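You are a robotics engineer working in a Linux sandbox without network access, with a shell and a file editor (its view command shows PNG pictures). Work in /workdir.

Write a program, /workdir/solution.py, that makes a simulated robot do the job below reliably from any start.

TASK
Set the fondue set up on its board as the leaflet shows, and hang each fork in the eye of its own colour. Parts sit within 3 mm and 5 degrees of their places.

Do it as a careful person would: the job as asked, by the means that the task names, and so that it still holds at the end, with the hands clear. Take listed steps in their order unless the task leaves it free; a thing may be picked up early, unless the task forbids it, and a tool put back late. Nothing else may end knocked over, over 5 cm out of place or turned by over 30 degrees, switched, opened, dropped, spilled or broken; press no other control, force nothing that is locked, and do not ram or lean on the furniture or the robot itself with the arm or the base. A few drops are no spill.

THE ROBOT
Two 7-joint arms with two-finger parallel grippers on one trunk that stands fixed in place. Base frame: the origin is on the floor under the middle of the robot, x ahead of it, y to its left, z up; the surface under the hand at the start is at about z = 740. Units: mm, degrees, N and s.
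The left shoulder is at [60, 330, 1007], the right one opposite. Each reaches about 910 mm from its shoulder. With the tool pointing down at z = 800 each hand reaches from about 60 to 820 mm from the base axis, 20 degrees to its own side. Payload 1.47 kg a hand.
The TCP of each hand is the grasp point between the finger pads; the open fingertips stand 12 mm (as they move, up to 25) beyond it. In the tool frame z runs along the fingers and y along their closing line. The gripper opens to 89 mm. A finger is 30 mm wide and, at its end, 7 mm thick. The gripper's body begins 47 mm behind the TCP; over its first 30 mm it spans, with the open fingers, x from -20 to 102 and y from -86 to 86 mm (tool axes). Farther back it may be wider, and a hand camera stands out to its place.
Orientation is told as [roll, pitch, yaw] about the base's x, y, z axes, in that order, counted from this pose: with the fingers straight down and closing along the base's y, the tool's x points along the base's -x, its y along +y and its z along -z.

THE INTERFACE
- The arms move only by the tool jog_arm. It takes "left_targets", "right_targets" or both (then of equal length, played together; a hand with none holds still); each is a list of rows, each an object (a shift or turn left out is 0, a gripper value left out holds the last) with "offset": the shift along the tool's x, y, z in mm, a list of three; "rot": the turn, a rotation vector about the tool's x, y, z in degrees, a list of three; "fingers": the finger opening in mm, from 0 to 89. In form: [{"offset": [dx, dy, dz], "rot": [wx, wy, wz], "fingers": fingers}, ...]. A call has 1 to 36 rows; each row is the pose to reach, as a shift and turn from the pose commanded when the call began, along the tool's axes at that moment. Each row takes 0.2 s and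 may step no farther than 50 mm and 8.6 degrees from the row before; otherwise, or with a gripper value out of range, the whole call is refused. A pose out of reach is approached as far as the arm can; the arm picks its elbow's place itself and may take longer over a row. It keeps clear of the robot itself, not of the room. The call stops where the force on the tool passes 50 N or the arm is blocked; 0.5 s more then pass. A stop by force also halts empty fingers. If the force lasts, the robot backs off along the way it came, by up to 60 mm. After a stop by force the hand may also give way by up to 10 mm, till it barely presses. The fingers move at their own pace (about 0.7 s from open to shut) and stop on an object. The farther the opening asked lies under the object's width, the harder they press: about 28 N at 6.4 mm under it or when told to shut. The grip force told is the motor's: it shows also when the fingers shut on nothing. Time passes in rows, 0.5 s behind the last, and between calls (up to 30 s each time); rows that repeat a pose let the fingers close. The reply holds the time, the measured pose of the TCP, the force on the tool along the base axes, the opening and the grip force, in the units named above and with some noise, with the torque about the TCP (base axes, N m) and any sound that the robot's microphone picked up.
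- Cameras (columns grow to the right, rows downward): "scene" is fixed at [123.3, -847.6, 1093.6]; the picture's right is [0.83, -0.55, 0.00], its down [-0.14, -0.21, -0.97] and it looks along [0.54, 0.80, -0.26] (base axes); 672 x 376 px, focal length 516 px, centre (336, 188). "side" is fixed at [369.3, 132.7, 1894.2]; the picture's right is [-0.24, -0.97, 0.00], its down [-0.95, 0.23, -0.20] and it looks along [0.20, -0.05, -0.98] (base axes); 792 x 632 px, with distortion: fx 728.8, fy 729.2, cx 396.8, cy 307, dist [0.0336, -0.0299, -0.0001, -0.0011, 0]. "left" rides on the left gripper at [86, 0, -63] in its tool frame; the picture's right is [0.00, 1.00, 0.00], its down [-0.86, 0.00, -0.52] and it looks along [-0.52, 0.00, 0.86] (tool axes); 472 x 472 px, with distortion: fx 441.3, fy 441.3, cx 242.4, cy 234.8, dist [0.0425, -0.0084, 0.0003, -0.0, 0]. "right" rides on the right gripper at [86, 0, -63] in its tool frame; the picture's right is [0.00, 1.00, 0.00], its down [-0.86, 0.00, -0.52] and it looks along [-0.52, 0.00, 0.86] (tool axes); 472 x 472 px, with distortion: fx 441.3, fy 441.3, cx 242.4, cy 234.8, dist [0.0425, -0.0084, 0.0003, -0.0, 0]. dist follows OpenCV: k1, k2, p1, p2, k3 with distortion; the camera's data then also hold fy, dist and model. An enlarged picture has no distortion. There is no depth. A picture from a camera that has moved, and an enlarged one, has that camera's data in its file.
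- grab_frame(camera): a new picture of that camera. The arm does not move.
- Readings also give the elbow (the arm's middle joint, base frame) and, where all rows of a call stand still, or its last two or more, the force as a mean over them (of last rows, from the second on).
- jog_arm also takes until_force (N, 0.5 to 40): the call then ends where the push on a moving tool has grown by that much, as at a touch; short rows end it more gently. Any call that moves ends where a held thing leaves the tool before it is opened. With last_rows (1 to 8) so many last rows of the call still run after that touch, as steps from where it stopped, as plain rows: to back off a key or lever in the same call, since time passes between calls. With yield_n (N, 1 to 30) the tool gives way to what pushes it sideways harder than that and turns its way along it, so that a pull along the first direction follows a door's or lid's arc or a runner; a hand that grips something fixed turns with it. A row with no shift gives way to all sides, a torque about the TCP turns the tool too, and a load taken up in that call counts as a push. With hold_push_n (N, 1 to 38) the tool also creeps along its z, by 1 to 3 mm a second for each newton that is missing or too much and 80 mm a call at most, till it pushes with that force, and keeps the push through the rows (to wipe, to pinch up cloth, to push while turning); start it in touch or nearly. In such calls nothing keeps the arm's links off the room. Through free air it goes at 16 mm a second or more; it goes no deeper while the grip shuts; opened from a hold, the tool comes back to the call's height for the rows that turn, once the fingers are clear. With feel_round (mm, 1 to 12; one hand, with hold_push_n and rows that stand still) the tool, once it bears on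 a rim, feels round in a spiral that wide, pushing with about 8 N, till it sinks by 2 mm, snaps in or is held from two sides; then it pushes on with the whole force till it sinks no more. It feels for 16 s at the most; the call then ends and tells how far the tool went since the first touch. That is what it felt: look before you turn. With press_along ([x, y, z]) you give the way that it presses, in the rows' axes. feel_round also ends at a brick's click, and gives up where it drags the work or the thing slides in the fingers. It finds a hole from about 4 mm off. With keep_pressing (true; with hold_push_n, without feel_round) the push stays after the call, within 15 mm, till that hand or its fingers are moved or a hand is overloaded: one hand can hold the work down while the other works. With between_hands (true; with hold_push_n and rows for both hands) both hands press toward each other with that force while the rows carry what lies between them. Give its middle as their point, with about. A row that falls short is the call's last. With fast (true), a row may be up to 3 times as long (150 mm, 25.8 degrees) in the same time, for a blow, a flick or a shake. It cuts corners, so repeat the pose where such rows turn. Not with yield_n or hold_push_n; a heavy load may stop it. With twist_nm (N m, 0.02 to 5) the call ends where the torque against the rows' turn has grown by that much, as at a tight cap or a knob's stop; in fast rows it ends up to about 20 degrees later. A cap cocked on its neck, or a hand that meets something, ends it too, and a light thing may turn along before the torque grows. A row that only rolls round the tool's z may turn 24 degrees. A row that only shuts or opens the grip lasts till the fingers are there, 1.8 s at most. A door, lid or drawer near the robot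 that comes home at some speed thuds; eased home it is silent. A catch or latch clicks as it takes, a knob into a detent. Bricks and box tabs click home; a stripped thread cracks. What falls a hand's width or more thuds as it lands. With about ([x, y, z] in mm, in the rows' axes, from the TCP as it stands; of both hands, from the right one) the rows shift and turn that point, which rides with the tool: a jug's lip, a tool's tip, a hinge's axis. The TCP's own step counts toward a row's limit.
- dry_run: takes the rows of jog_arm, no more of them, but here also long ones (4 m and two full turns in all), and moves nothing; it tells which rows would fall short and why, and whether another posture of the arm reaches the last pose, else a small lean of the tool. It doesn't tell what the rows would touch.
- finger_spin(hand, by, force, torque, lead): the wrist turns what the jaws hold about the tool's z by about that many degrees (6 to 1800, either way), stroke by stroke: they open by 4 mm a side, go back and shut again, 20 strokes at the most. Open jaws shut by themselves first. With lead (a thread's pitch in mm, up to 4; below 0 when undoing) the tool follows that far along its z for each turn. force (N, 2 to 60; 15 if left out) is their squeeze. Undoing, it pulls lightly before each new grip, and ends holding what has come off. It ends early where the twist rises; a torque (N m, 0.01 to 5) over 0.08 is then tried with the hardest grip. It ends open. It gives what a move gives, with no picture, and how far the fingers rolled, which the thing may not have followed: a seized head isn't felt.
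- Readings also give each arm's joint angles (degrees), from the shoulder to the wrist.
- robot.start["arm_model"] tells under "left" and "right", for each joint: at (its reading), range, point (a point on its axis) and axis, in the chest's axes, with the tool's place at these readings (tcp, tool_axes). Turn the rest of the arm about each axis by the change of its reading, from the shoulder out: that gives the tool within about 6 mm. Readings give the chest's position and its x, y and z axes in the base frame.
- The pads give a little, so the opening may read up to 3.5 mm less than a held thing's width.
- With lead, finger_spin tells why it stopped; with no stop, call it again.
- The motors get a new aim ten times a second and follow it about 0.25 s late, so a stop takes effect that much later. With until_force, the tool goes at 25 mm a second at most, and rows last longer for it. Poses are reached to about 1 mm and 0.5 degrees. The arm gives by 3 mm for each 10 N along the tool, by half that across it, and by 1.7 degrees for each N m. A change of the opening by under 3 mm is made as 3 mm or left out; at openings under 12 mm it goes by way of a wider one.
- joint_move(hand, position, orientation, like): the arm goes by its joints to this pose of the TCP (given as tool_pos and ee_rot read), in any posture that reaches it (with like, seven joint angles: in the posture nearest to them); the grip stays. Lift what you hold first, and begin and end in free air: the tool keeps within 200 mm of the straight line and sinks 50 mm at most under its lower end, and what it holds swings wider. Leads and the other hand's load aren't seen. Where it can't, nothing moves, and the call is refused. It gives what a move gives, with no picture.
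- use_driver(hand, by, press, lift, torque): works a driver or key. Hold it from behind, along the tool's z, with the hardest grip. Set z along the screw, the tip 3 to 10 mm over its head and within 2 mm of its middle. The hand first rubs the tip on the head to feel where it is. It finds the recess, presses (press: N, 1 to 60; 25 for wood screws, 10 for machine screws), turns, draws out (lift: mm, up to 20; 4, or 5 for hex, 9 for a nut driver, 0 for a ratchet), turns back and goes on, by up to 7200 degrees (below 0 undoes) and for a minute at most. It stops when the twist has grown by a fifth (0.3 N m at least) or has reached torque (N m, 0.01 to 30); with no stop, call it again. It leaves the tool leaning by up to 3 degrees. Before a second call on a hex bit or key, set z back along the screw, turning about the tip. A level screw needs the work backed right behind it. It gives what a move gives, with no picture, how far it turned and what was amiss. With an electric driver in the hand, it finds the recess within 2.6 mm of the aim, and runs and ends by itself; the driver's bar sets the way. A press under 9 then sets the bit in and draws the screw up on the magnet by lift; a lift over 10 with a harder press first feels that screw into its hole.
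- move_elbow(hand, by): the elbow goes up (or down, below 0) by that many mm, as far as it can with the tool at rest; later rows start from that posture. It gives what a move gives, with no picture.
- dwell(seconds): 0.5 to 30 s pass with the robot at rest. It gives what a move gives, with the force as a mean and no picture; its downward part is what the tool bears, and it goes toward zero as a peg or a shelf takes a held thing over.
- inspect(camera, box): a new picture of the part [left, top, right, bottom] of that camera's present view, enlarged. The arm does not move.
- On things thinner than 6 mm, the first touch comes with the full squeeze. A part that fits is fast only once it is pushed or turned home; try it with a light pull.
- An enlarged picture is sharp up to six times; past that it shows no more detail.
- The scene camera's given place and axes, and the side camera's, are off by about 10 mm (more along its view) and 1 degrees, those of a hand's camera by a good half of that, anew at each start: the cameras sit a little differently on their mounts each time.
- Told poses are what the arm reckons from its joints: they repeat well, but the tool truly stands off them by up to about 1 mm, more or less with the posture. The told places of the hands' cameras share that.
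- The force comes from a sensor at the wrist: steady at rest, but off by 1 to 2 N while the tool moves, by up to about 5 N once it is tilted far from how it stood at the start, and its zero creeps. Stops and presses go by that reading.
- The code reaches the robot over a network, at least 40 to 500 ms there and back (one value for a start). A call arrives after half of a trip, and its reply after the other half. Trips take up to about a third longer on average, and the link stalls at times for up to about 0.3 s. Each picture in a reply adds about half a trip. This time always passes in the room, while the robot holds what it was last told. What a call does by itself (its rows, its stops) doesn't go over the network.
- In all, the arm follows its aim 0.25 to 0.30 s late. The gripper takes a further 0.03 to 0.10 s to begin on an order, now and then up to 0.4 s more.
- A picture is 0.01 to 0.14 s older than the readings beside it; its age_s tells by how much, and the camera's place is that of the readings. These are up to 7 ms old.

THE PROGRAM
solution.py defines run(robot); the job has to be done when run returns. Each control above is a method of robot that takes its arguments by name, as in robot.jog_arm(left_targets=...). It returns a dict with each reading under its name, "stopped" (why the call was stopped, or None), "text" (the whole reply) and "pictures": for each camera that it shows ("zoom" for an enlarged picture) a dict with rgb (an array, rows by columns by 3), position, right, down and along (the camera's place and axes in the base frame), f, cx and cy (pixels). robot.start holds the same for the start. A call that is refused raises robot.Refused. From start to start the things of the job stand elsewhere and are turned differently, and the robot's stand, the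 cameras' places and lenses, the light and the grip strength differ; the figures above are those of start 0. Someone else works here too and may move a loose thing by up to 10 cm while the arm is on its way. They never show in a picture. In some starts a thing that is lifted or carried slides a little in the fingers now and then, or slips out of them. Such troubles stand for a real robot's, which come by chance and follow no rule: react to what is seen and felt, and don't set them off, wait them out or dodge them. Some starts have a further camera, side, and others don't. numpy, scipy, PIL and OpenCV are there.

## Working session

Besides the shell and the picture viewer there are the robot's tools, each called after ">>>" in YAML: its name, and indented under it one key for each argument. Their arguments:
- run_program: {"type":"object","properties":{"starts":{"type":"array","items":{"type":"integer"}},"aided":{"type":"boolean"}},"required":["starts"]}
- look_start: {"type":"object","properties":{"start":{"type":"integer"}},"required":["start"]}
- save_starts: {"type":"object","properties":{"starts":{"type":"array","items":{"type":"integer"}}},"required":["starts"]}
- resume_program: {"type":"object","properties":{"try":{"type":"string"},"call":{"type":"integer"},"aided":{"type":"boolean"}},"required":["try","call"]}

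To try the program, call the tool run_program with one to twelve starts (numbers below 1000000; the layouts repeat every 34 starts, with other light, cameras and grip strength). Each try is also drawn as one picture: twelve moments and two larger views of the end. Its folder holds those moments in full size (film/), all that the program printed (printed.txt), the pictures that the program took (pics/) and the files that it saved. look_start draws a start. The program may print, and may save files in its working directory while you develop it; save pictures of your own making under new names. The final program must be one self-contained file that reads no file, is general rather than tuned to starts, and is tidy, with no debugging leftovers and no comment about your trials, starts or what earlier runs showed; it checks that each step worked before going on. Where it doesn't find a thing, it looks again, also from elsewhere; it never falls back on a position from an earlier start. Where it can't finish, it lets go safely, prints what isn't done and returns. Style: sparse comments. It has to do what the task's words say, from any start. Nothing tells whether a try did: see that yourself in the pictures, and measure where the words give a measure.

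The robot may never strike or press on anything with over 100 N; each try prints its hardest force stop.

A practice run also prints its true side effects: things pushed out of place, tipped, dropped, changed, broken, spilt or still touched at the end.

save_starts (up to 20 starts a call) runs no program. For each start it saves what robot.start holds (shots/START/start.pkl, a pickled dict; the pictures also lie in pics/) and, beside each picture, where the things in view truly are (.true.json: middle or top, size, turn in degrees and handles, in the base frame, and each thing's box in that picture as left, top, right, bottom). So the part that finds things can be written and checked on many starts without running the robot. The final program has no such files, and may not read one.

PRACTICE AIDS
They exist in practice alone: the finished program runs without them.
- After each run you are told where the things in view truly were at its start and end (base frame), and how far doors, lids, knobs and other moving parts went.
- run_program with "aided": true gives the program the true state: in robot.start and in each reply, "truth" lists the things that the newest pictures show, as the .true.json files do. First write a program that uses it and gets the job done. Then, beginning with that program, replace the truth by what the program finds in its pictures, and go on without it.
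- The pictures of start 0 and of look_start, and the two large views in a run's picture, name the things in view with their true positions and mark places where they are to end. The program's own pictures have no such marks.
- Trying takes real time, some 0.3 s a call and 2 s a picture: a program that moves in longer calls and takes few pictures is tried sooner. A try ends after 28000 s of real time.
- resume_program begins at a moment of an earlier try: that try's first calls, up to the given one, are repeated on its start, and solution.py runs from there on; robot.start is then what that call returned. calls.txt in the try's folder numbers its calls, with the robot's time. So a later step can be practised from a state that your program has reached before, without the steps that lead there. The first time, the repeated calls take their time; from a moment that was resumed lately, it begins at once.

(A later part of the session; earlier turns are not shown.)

```bash
cd /workdir; cat dev/hook.py dev/vt.py dev/lg.py dev/w13.py dev/w16.py
```

```text
# ---- dev logging
import pickle as _pk, time as _time, traceback as _tb
np.set_printoptions(precision=1,suppress=True,linewidth=190)
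class _Log:
    def __init__(s, r): s.r=r; s.start=r.start; s.Refused=r.Refused; s.log=[]; s.last=dict(r.start); s.truth=r.start.get('truth') or []; s.tag='survey'; s.n=0; s.hand='left'; s.p0=0; s.f=open('out.txt','w')
    def say(s,*a,loud=False):
        t=' '.join(str(x) for x in a); print('[%d %.0fs]'%(s.n,s.last['time_s']),t,file=s.f,flush=True)
        if loud: print('[%d]'%s.n,t[:150])
    def __getattr__(s, n):
        def f(**k):
            s.n+=1
            o=getattr(s.r,n)(**k)
            s.last.update({a:b for a,b in o.items() if a not in('pictures','truth')})
            if o.get('truth') is not None: s.truth=o['truth']
            for c,p in (o.get('pictures') or {}).items():
                s.log.append(dict(tag=s.tag,call=s.n,hand=k.get('camera'),pic={a:b for a,b in p.items() if a!='rgb'},read={a:b for a,b in s.last.items() if a not in('pictures','truth','text','arm_model')},truth=o.get('truth'),extra=dict(EXTRA)))
            if o.get('stopped') and 'changed by as much' not in o['stopped']: s.say('   [stopped]',o['stopped'][:75] if 'left the tool' not in o['stopped'] else 'left the tool','moved',(np.array(o[s.hand+'_tool_pos'])-s.p0).round(),'gap',o[s.hand+'_finger_gap'],loud=True)
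            t=o.get('text') or ''
            if 'sound' in t or 'hear' in t: s.say('   [sound]',[l for l in t.split('\n') if 'sound' in l or 'hear' in l])
            return o
        return f
EXTRA={}; _R=None; _S=[]; _J=None
_TN={'snuffer':'burner snuffer','pot':'fondue pot'}
def _tp(t):
    c=np.array(t['centre']); z=t['foot_top_z'][0]; n=t['name']
    if n=='stove ring': return standing(c[0],c[1],c[2]-4,t['yaw'])@shift(0,-9.7)
    if n=='fondue pot': return standing(c[0],c[1],z,t['yaw']-90)@shift(-30)
    if 'fork' in n: return shift(*c) if t['foot_top_z'][1]-z>100 else standing(*c,t['yaw']+90)@shift(-57.5)
    if 'board' in n: return standing(c[0],c[1],z,t['yaw'])@shift(100)
    return standing(c[0],c[1],z,0)
def _err(name,pose):
    n=_TN.get(name,'stove leg' if 'leg' in name else name.replace(' fork',' fondue fork')); T=[_tp(t) for t in _R.truth if t['name']==n]
    if not T or pose is None: return ''
    T=min(T,key=lambda T:offset(T,pose)); return 'err%s'%(pose-T)[:3,3]
_track=track
def track(*a,**k): s=_track(*a,**k); _S.append(s); return s
def _sc(): t=' '.join('%.2f/%.2f'%(s.edges,s.paint) for s in _S[-6:]); _S.clear(); return t
def _wrap(cls,name,after=None,before=None):
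    old=getattr(cls,name)
    def f(self,*a,**k):
        if before: before(self,*a,**k)
        try: r=old(self,*a,**k)
        except Setback as e:
            if not hasattr(e,'told'): e.told=1; _R.say('  SETBACK',_R.tag,'in',name+':',str(e)[:45] if 'left the tool' not in str(e) else 'slip',_sc(),loud=True)
            raise
        if after: after(self,r,*a,**k)
        return r
    setattr(cls,name,f)
def _tag(t,**ex): _R.tag=t; EXTRA.clear(); EXTRA.update(ex,mounts={h.name:(h.mount,h.balance) for h in _J.hands},board=_J.board,leaflet=_J.leaflet,things={t.name:(t.pose,t.sits) for t in _J.things})
def _nm(t): return t.name.replace(' ','_')
_wrap(Room,'calibrate',lambda s,r,h:_R.say('mount',h.name,as_six(h.mount),_err('fondue board',s.board),_sc()),lambda s,h:_tag('board'))
_wrap(Room,'find_board',lambda s,r,v:_R.say('board found',s.board[:3,3],'%.1f'%yaw_of(s.board),_err('fondue board',s.board),_sc()))
_wrap(Room,'survey',lambda s,r:_R.say('brink',[h.brink for h in s.hands],'leaflet',s.leaflet[:2,3],'missing',[t.name for t in s.things if t.pose is None],_sc()[:0]))
_wrap(Room,'find',lambda s,r,t,h:_R.say('  found',t.name,'sits' if t.sits is not None else t.pose[:3,3],_err(t.name,t.pose),_sc()[:0]),lambda s,t,h:_tag('find '+_nm(t)))
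_wrap(Room,'confirm',lambda s,r,v,t,sp:_R.say('  confirm',_sc(),_err(t.name,t.pose)))
_wrap(Room,'verify',lambda s,r,v,t,p:_R.say('  verify',t.name,r,_sc(),t.sits is not None and (t.sits-t.place)[:3,3],_err(t.name,s.pose_of(t)),loud=False))
_ag=agreement; _A=[0]
def agreement(*a,**k): _A[0]=_ag(*a,**k); return _A[0]
def _rel(s,t):
    p=s.pose_of(t)
    if p is None: return ''
    return '%s rel %s lean %.1f yaw %.1f'%('sits' if t.sits is not None else 'loose',(inverse(s.board@t.place)@p)[:3,3],lean_of(p),wrap(yaw_of(p)-yaw_of(s.board@t.place),t.kind.period or 360))
_wrap(Room,'examine',lambda s,r,t,p,l,e=():_R.say('  examine',t.name,r,'%.2f'%_A[0],_rel(s,t),_err(t.name,s.pose_of(t)),_sc()[:0],loud=t.sits is None),lambda s,t,p,l,e=():_tag('examine '+_nm(t),pose=p,n_earlier=len(e)))
_wrap(Job,'pick',lambda s,r,p,t:(_R.say('  picked gap',p.hand.gap,'force',_R.last[p.hand.name+'_finger_force']),setattr(_R,'hand',p.hand.name),setattr(_R,'p0',p.hand.pose[:3,3])),lambda s,p,t:(_tag('look '+_nm(t),grip=p.choice[0]),_R.say(t.name,p.hand.name,'tilt %.0f margin %.0f'%(180-lean_of(t.pose@p.choice[0]),p.margin))))
_wrap(Job,'sight',lambda s,r,h,t,held,b=None:_R.say('  sight',_sc(),'held moved',as_six(inverse(held)@r[0]),'SLID' if length(as_six(inverse(held)@r[0]))>4 else '','board',(r[1]@t.place-s.board@t.place)[:2,3],'%.1f'%wrap(yaw_of(r[1])-yaw_of(s.board)),_err('fondue board',r[1])),lambda s,h,t,held,b=None:_tag(('sight ' if b is None else 'hover ')+_nm(t),held=held))
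_wrap(Job,'lower',lambda s,r,h,k,tool:_R.say('  lower' if r<6 else '  lower %s HIGH'%_R.tag,'%.1f'%r,_R.last[h.name+'_contact_force'],loud=r>=6))
_wrap(Job,'let_go',None,lambda s,h,t,p:_tag('after '+_nm(t),pose=p))
_wrap(Job,'set_down',lambda s,r,h,t,p,held:_R.say('  set down',t.name,p[:3,3],loud=True))
for _n in ('transfer','deliver','withdraw','refind_board'): _wrap(Job,_n)
ALWAYS=False
if ALWAYS:
    _v=Room.verify
    def _vv(s,v,t,p):
        _v(s,v,t,p); t.sits=None; return False
    Room.verify=_vv
_init=Job.__init__
def _i(s,r):
    global _J; _init(s,r); _J=s
Job.__init__=_i
_run=run
def run(robot):
    global _R; _R=_Log(robot)
    try: _run(_R)
    finally:
        import resource; _pk.dump(_R.log,open('log.pkl','wb')); print('rss',resource.getrusage(0).ru_maxrss//1000,'time %.0f'%_R.last['time_s'])
import sys,time; sys.path[:0]=['/workdir/dev']
from lg import *
exec(''.join(open('/workdir/src/'+f).read() for f in ('a_base.py','b_arm.py','c_vision.py','d_shapes.py','e_things.py','f_job.py')))
np.set_printoptions(precision=2,suppress=True,linewidth=190)
class FH:
    def __init__(s,n): s.name=n; s.mount=np.eye(4); s.balance=np.ones(3,np.float32)
def views(run,want=None):
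    L=load(run); H={n:FH(n) for n in('left','right')}; V=[]
    for l in L:
        if want and not any(w in l['tag'] for w in want): continue
        h=H[l['hand']]; r=l['read']; h.gap=r[h.name+'_finger_gap']; h.pose=frame(r[h.name+'_tool_pos'])
        v=View(l['pic'],h); v.tag=l['tag']; v.l=l; V.append(v)
    return V,H
FORK={c:fork_shape(c) for c in EYES}
SH={'fondue board':BOARD,'burner bowl':BOWL,'fuel tin':TIN,'burner cover':COVER,'burner snuffer':SNUFFER,'stove leg':LEG,'stove ring':RING,'fondue pot':POT,'splash guard':GUARD,**{c+' fondue fork':FORK[c] for c in EYES}}
NM=dict(bowl='burner bowl',tin='fuel tin',cover='burner cover',snuffer='burner snuffer',leg='stove leg',ring='stove ring',pot='fondue pot',guard='splash guard',**{c:c+' fondue fork' for c in EYES})
LIE=turn('y',-90); OLDFORK=shift(-57.5)@LIE
def tpose(t):
    c=np.array(t['centre']); z=t['foot_top_z'][0]; n=t['name']
    if n=='stove ring': return standing(c[0],c[1],c[2]-4,t['yaw'])@shift(0,-9.7)
    if n=='fondue pot': return standing(c[0],c[1],z,t['yaw']-90)@shift(-30)
    if 'fork' in n: return standing(*c,t['yaw']+90)@OLDFORK
    if 'board' in n: return standing(c[0],c[1],z,t['yaw'])@shift(100)
    return standing(c[0],c[1],z,0)
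def draw(v,shape,pose,sc=1,im=None,col=(255,0,255),others=(),gamma=1):
    if im is None: im=cv2.resize((v.rgb[...,::-1]**gamma*255).astype(np.uint8),None,fx=sc,fy=sc,interpolation=cv2.INTER_CUBIC)
    P=v.outline(shape,pose,others,6)[0]
    for u in (v.project(apply(pose,P))+.5)*sc-.5:
        cv2.circle(im,(int(u[0]*16),int(u[1]*16)),10,col,-1,cv2.LINE_AA,4)
    return im
RUNS=['/workdir/runs/011_start%d'%i for i in (2,3,4,6,8,22)]+['/workdir/runs/009_start30']
def tr(v,name): return [tpose(t) for t in v.l['truth'] if t['name']==name]
def calib(V,H,verbose=False):
    for n,h in H.items():
        S=[v for v in V if v.hand is h and v.tag=='survey']; h.balance=white_balance(S[0])
        B=[v for v in V if v.hand is h and v.tag=='board']+[S[2],S[3]]; T=tr(B[0],'fondue board')[0]
        B=[v for v in B if tr(v,'fondue board') and offset(tr(v,'fondue board')[0],T)<2]
        ss=[track(v,BOARD,T,level(BOARD,18,3,12),(10,10,10,1,1,3)) for v in B]
        keep=[i for i,s in enumerate(ss) if s.share>.3 and s.edges>.35]
        if not keep: continue
        flat=standing(*ss[keep[0]].pose[:3,3],yaw_of(ss[keep[0]].pose))
        poses=[ss[i].pose for i in keep]
        pose,corr,mis=calibrate([B[i] for i in keep],BOARD,poses,at_height(flat,TABLE)); h.mount=corr
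        if verbose: print(n,len(keep),'mount',as_six(corr),'mis %.2f'%mis,'err',as_six(inverse(T@shift(-100))@pose@shift(-100))[[0,1,5]],[(round(float(s.edges),2),round(float(s.share),2)) for s in ss],np.array([judge(B[i],BOARD,pose).edges for i in keep]))
import functools,pickle,os
def ready(r,*want):
    V,H=views(r,want); f='/workdir/dev/cal_%s.pkl'%os.path.basename(r)
    if os.path.exists(f):
        for n,(m,b) in pickle.load(open(f,'rb')).items(): H[n].mount,H[n].balance=m,b
    else:
        V2,H2=views(r,('survey','board')); calib(V2,H2)
        for n in H: H[n].mount,H[n].balance=H2[n].mount,H2[n].balance
        pickle.dump({n:(h.mount,h.balance) for n,h in H.items()},open(f,'wb'))
    return V
def crop(v,shape,pose,size=400,gamma=.7,others=(),pad=1.15):
    P=v.project(apply(pose,v.outline(shape,pose,others,3)[0])); lo,hi=P.min(0),P.max(0); c=(lo+hi)/2; w=(hi-lo).max()*pad+8; sc=size/w
    M=np.array([[sc,0,size/2-sc*c[0]],[0,sc,size/2-sc*c[1]]]); im=cv2.warpAffine((v.rgb[...,::-1]**gamma*255).astype(np.uint8),M,(size,size),flags=cv2.INTER_CUBIC)
    for u in v.project(apply(pose,v.outline(shape,pose,others,9/sc)[0]))@M[:,:2].T+M[:,2]:
        cv2.circle(im,(int(u[0]*16),int(u[1]*16)),14,(255,0,255) ,-1,cv2.LINE_AA,4)
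    return im
def label(im,t): cv2.putText(im,t,(4,14),0,.45,(0,255,255),1,cv2.LINE_AA); return im
def logged(r,*want):
    """views of a run of the real program, with its own calibration"""
    V,H=views(r,want)
    last=load_last(r)
    for n,(m,b) in last['mounts'].items(): H[n].mount,H[n].balance=m,b
    return V
def load_last(r): return pickle.load(open(rundir(r)+'/log.pkl','rb'))[-1]['extra']
def state(v):
    e=v.l['extra']; J=Job.__new__(Job); J.surveyed=True; J.parked=set(); J.board=e['board']; J.leaflet=e['leaflet']; J.things=fondue_set(J.board)
    for t in J.things: t.pose,t.sits=e['things'][t.name]
    return J,{t.name.replace(' ','_'):t for t in J.things}
import pickle,sys,cv2,numpy as np,glob,os
def rundir(r):
    return r if os.path.isdir(str(r)) else glob.glob('/workdir/runs/%03d_*'%int(r))[0]
def load(r):
    d=rundir(r); L=pickle.load(open(d+'/log.pkl','rb')); fs=sorted([f for f in glob.glob(d+'/pics/*.png') if not os.path.basename(f).startswith('000')],key=lambda f:int(os.path.basename(f).split('_')[0]))
    for l,f in zip(L,fs[len(fs)-len(L):]): l['pic']['rgb']=cv2.imread(f)[...,::-1].copy(); l['file']=f
    return L
def mont(ims,nc,fn='/workdir/dev/m.png'):
    h=max(i.shape[0] for i in ims);w=max(i.shape[1] for i in ims)
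    ims=[np.pad(i,((0,h-i.shape[0]),(0,w-i.shape[1]),(0,0))) for i in ims]
    while len(ims)%nc: ims.append(ims[0]*0)
    cv2.imwrite(fn,np.vstack([np.hstack(ims[i:i+nc]) for i in range(0,len(ims),nc)]))
if __name__=='__main__':
    L=load(sys.argv[1]); a=sys.argv[2]
    ids=[i for i,l in enumerate(L) if any(t in l['tag'] for t in a[1:].split(','))] if a[0]==':' else eval(a)
    nc=int(sys.argv[3]); sc=float(sys.argv[4]) if len(sys.argv)>4 else 1; ims=[]
    for i in ids:
        im=L[i]['pic']['rgb'][...,::-1].copy()
        if len(sys.argv)>5: im=(255*(im/255.)**float(sys.argv[5])).astype(np.uint8)
        im=cv2.resize(im,None,fx=sc,fy=sc,interpolation=cv2.INTER_AREA if sc<1 else cv2.INTER_CUBIC)
        cv2.putText(im,'%d %s'%(i,L[i]['tag']),(5,15),0,0.5,(255,0,255),1); ims.append(im)
    mont(ims,nc); print(len(L))
# all examines on logs, also those of searches
from w1 import *
import vt
for r in sorted(glob.glob(sys.argv[1])):
    if not os.path.exists(r+'/log.pkl'): continue
    V=logged(r,'examine','find'); i=0; last=None
    while i<len(V):
        a=V[i]
        if a.tag.startswith('find') or i+1>=len(V) or V[i+1].tag!=a.tag or not np.array_equal(V[i+1].l['extra'].get('pose'),a.l['extra']['pose']): last=a; i+=1; continue
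        b=V[i+1]; i+=2; n=a.l['extra']['n_earlier']
        if len(sys.argv)>2 and not n: continue
        J,T=state(a); t=T[a.tag.split()[1]]; pose=a.l['extra']['pose']; J.hands=[a.hand]; a.hand.brink=282; t.pose=t.sits=None
        for o in J.things:
            if o.pose is not None and 'leg' in o.name and abs(o.pose[2,3]-745)<.1: o.holder=[prism(o.pose,TABLE+25,28)]
        looks=min(J.rests(t),key=lambda x:abs(x[0][2,3]-pose[2,3])+abs(lean_of(x[0])-lean_of(pose)))[1] if n else t.kind.shape.bare
        q=[a,b]; J.view_of=lambda *x,**k:q.pop(0); t0=time.time()
        try: ok=J.examine(t,pose,looks,[last] if n else [])
        except Setback as e: ok=str(e)
        TT=[x for v in (a,b) for x in v.l['truth'] if x['name']==tname(t.name)]; P=J.pose_of(t); k=t.kind
        me=None if P is None else apply(P,[(30*(k.shape is POT),0,np.mean(k.extent))])[0]
        x=min(TT,key=lambda x:length(x['centre']-(pose[:3,3] if P is None else me))) if TT else None
        print(r[-2:],a.l['call'],t.name,n,ok,'sits' if t.sits is not None else '',P is not None and (me.round(1),round(lean_of(P)),round(yaw_of(P))),'| true',x and (x['centre'],x['tilt'],x['yaw']),'| from',k.middle(pose).round(),'%.0fs'%(time.time()-t0),flush=True)
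    del V
import pickle,numpy as np
S=pickle.load(open('rodsA_s.pkl','rb'))+pickle.load(open('rodsB_s.pkl','rb'))
F={'old':lambda ag,c,dn,n:(ag-.3).sum(),'crowd':lambda ag,c,dn,n:((ag-.3)/c).sum(),'crowd.15':lambda ag,c,dn,n:((ag-.15)/c).sum(),
'far.3':lambda ag,c,dn,n:((ag-.3)/c)[dn>4].sum(),'far.2':lambda ag,c,dn,n:((ag-.2)/c)[dn>4].sum(),'far.1':lambda ag,c,dn,n:((ag-.1)/c)[dn>4].sum(),
'farmean':lambda ag,c,dn,n:(ag/c)[dn>4].sum()/((1/c)[dn>4].sum()+15),'far.1nc':lambda ag,c,dn,n:((ag-.1))[dn>4].sum()}
for grp,sel in (('fork zoom',lambda s:s[2]),('fork plain',lambda s:'fork' in s[1] and not s[2]),('leg',lambda s:'leg' in s[1])):
    print(grp,sum(map(sel,S)))
    for n,f in F.items():
        bad=[];M=[]
        for s in filter(sel,S):
            A=np.array([o[0] for o in s[4]]); E=np.array([f(*o[1:]) for o in s[4]]); good=np.abs(np.abs(A)-abs(s[3]))<2.1
            if abs(s[3])>2: good=np.abs(A-s[3])<2.1
            if not good.any(): continue
            far=np.abs(A-A[good][E[good].argmax()])>4
            M.append((E[good].max()-E[far].max())/(E[good].max()-np.median(E)+1e-9))
            if not good[E.argmax()]: bad.append('%s %s %.0f>%.0f'%(s[0],s[1][:9],s[3],A[E.argmax()]))
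        print('  %-9s'%n,'margin pct',np.percentile(M,(2,10,50)).round(2),len(bad),bad[:5])
```

```bash
cd /workdir; cat dev/w14.py dev/w15.py dev/w1.py dev/w2.py dev/w11.py; cp -r src dev/src_v2
```

```text
# collect lean scans of held rods
from w1 import *
D=[]
for r in sorted(glob.glob(sys.argv[1])):
    if not os.path.exists(r+'/log.pkl'): continue
    V=logged(r,'sight','hover')
    for v in V:
        J,T=state(v); t=T[v.tag.split()[1]]; k=t.kind
        if not k.rod: continue
        TT=[x for x in v.l['truth'] if x['name']==tname(t.name)]
        held=v.l['extra']['held']; shape=k.shape.bare; pads=v.tool@shift(z=16); spread=(3,1,3,.4,3,.4)
        if v.focus<500:
            firm = track(v, shape, v.tool @ held, (2, 1.5, 2, 0, 0, 0), np.array([1, 1, 1, 0.4, 1.2, 0.4]), pads, lever=50).pose
            slid = track(v, shape, firm, (13, 0, 13, 0, 14, 0), spread, pads, lever=50).pose
        else: slid=track(v, shape, slid, (1.5,1,1.5,0,0,0), spread, pads, lever=50).pose
        if not TT: continue
        x=min(TT,key=lambda x:length(x['centre']-slid[:3,3]))
        end = frame(k.axis(slid, 2)[1], v.tool[:3, :3]); f=unit(v.tool[:3,2]*(1,1,0))
        c=np.array(x['centre']); tl=np.degrees(np.arcsin(np.clip(unit(end[:3,3]-c)@f,-1,1)))
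        if k.hangs and v.focus>500 or not k.hangs: tl=np.sign(tl)*x['tilt']
        D.append(dict(r=r[-2:],tag=v.tag,zoom=v.focus>500,l=v.l,mount=v.hand.mount,balance=v.hand.balance,slid=slid,held=held,true=np.sign(tl)*x['tilt'],name=t.name))
pickle.dump(D,open(sys.argv[2],'wb')); print(len(D))
from w1 import *
TH={t.name:t for t in fondue_set(np.eye(4))}
def mk(d):
    h=FH(d['l']['hand']); r=d['l']['read']; h.gap=r[h.name+'_finger_gap']; h.pose=frame(r[h.name+'_tool_pos']); h.mount=d['mount']; h.balance=d['balance']
    return View(d['l']['pic'],h)
def octagon(width, z): return circle(width / 2 / np.cos(np.pi / 8), z, 8)
CAP=Shape(lines=polygon(octagon(11, 35)) + polygon(octagon(13, 34)))
LCAP=Shape(rims=LEG.rims[:4],tubes=LEG.tubes,walls=[(4,71,78),(5.9,55,69)])
def scan(v,k,slid,blur):
    shape=k.shape.bare; end = frame(k.axis(slid, 2)[1], v.tool[:3, :3]); f=unit(v.tool[:3,2]*(1,1,0))
    leans = swings(end, slid, np.outer(np.arange(-18,18,.5), (0, 0, 0, 0, 1, 0))); out=[]
    for p in leans:
        P,Tn,_=v.outline(shape,p); px=v.project(apply(p,P)); near=P[:,2]>k.extent[1]-11*(not k.hangs)-1.05
        crowd=(length(px[:,None]-px)<3).sum(1)
        dn=length(px[:,None]-px[near]).min(1) if near.any() else np.full(len(P),99)
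        seen, pixels, normal = v.normals(np.float32(inverse(v.camera) @ p), P, Tn)
        val = sample(v.edge_field(blur), pixels); x, y = normal[..., 0], normal[..., 1]
        ag = np.minimum(val[..., 0] * (x * x - y * y) + val[..., 1] * 2 * x * y, 1)
        out.append((np.degrees(np.arcsin(p[:3,2]@f)),ag,crowd,dn,near))
    return out
if __name__=='__main__':
    S=[]
    for fn in sys.argv[1:]:
        for d in pickle.load(open(fn,'rb')):
            v=mk(d); k=TH[d['name']].kind; cap=CAP if k.hangs else LCAP; sp=(3,1,3,0.4,1,0.4)
            if not d['zoom']: p=track(v,cap,v.tool@d['held'],(13,0,13,0,0,0),sp).pose
            else: p=track(v,cap,p,(1,.5,1,0,0,0),sp).pose if last==(d['r'],d['tag']) else None
            last=(d['r'],d['tag'])
            if p is not None: S.append((d['r'],d['tag'],d['zoom'],d['true'],scan(v,k,p,2 if d['zoom'] else 1),as_six(inverse(d['held'])@inverse(v.tool)@p),d['l']['call']))
    pickle.dump(S,open(sys.argv[1][:-4]+'_s.pkl','wb'))
# survey test on logs of the real program
from vt import *
import glob
TN={'snuffer':'burner snuffer','pot':'fondue pot'}
def tname(n): return TN.get(n,'stove leg' if 'leg' in n else n.replace(' fork',' fondue fork'))
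def job(V,brink=None):
    J=Job.__new__(Job); J.surveyed=False; J.parked=set(); J.hands=list({v.hand.name:v.hand for v in V}.values()); return J
if __name__=='__main__':
  for r in sorted(glob.glob(sys.argv[1])):
    if not os.path.exists(r+'/log.pkl'): continue
    V=logged(r,'survey')[:8]; e=logged(r,'look')[0].l['extra']; J=job(V); J.board=e['board']; J.leaflet=e['leaflet']; J.things=fondue_set(J.board)
    J.hands[0].brink=best_painted(V[:4], TABLE_EDGE, np.array([shift(x, 0, TABLE) for x in range(200, 480, 4)]))[0][0, 3]
    t0=time.time(); J.identify(V); out=[]
    for t in J.things:
        T=[T for v in V for T in tr(v,tname(t.name))]
        if t.pose is None: out.append(t.name+' MISSING'); continue
        if T:
            U=min(T,key=lambda U:offset(U,t.pose)); a=wrap(apart(t.pose,U)[1],t.kind.shape.period) if t.kind.shape.reach else 0
            out.append('%s %.2f'%(t.name.split()[-1 if 'fork' not in t.name else 0],agreement(V,t.looks,t.pose))+(' D%.1f'%offset(U,t.pose) if offset(U,t.pose)>3 else '')+(' A%.0f'%a if abs(a)>3 else ''))
    print(r[-11:],'%.0fs'%(time.time()-t0),' '.join(out),flush=True)
  import resource; print(resource.getrusage(0).ru_maxrss/1000)
# measure_held on logs vs truth
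from w1 import *
def tn(tag): return tname(tag.split(' ',1)[1].replace('_',' '))
for r in sorted(glob.glob(sys.argv[1])):
    if not os.path.exists(r+'/log.pkl'): continue
    V=logged(r,'sight','hover','look'); held=None; out=[]
    for v in V:
        if v.tag.startswith('look'): held=None; continue
        J,T=state(v); t=T[v.tag.split()[1]]; k=t.kind
        if held is None: held=v.l['extra']['held']
        t0=time.time()
        if k.hangs and v.focus<500:
            guess=J.measure_held(v,k,held); mv=as_six(inverse(held)@guess)
            if length(mv[:3])>3 or length(mv[3:])>3: print('   rough',r[-2:],v.tag,mv.round(1))
            continue
        new=J.measure_held(v,k,held,guess if k.hangs else None)
        P=v.tool@new; n=tn(v.tag); TT=[x for x in v.l['truth'] if x['name']==n]
        mv=as_six(inverse(held)@new); held=new
        if not TT: continue
        c={'burner bowl':(0,0,13),'fuel tin':(0,0,16),'burner cover':(0,0,7),'burner snuffer':(0,0,12),'stove leg':(0,0,40),'stove ring':(0,-0,4),'fondue pot':(30,0,34),'splash guard':(0,0,13)}.get(n,(0,0,-57.5))
        e=apply(P,[c])[0]; x=min(TT,key=lambda x:length(x['centre']-e)); d=np.array(x['centre'])-e; yaw=0
        if n=='stove ring': d=tpose(x)[:3,3]-P[:3,3]
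        if k.period: yaw=wrap(yaw_of(tpose(x))-yaw_of(P),k.period)
        if length(d[:2])>2.3 or abs(d[2])>2.5 or abs(yaw)>1.5 or length(mv[:3])>3 or length(mv[3:])>4:
            print(r[-7:],v.tag,v.size,'err',d,'yaw %.1f'%yaw,'tilt %.1f/%.1f'%(x['tilt'],lean_of(P)),'moved',mv.round(1),'%.1fs'%(time.time()-t0),flush=True)
    del V
# relative error at hover and at verify with the present code
from w1 import *
import vt
R={}; Q={}
def trel(v,t,me):
    k=t.kind; TB=[tpose(x) for x in v.l['truth'] if x['name']=='fondue board']; TT=[x for x in v.l['truth'] if x['name']==tname(t.name)]
    if not TB or not TT: return None
    pos=lambda x: np.array(x['centre']) if k.hangs or 'leg' in t.name else tpose(x)[:3,3]
    x=min(TT,key=lambda x:length(pos(x)-me)); return (pos(x)-(TB[0]@t.place)[:3,3])[:2]
def mid(t,P): return apply(P,[(0,0,-57.5*t.kind.hangs+40*('leg' in t.name))])[0]
def key(t): return t.name.split()[-1 if 'leg' not in t.name else 0]
for r in sorted(glob.glob(sys.argv[1])):
    if not os.path.exists(r+'/log.pkl'): continue
    V=logged(r,'sight','hover','after'); B=None; i=0
    while i<len(V):
        v=V[i]; J,T=state(v); J.board_in_doubt=False; t=T[v.tag.split()[1]]; k=t.kind; b0=J.board
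        y=unit(v.tool[:2,1]); f=np.array([y[1],-y[0]]); f*=np.sign(f@v.tool[:2,0]); F=np.array([f,y])
        try:
          if v.tag.startswith('after'):
            i+=1; pose=v.l['extra']['pose']
            if offset(pose,J.board@t.place)>20: continue
            looks=k.shape.bare; b=J.measure_board(v,[(looks,pose)])
            seen = track(v, looks, pose, level(looks, 3, 4), level(looks, 2, 2), others=[(J.scene(),b)]); me=mid(t,seen.pose); true=trel(v,t,me)
            if true is not None: Q.setdefault(key(t),[]).append([F@((me-(x@t.place)[:3,3])[:2]-true) for x in (b0,b)])
          else:
            q=V[i:i+1+k.hangs]; i+=len(q); v.hand.look=lambda *a:q.pop(0)
            held,B=J.sight(v.hand,t,v.l['extra']['held'],B if v.tag.startswith('hover') else None)
            me=mid(t,v.tool@held); true=trel(v,t,me)
            if v.tag.startswith('hover') and true is not None: R.setdefault(key(t),[]).append([F@((me-(x@t.place)[:3,3])[:2]-true) for x in (b0,B)])
        except Setback as e: print(r[-2:],v.tag,e)
        if J.board_in_doubt: print(r[-2:],v.tag,'doubt',flush=True)
    del V
for nm,D in (('hover',R),('verify',Q)):
  for n,e in D.items():
    e=np.array(e); W=(0,.4,.8,1); E=[(1-w)*e[:,0]+w*e[:,1] for w in W]
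    print(nm,'%-8s'%n,len(e),'rms',np.array([np.sqrt((x**2).sum(-1).mean()) for x in E]),'max',np.array([length(x).max() for x in E]).round(1),'mean',E[0].mean(0),E[-1].mean(0))
```

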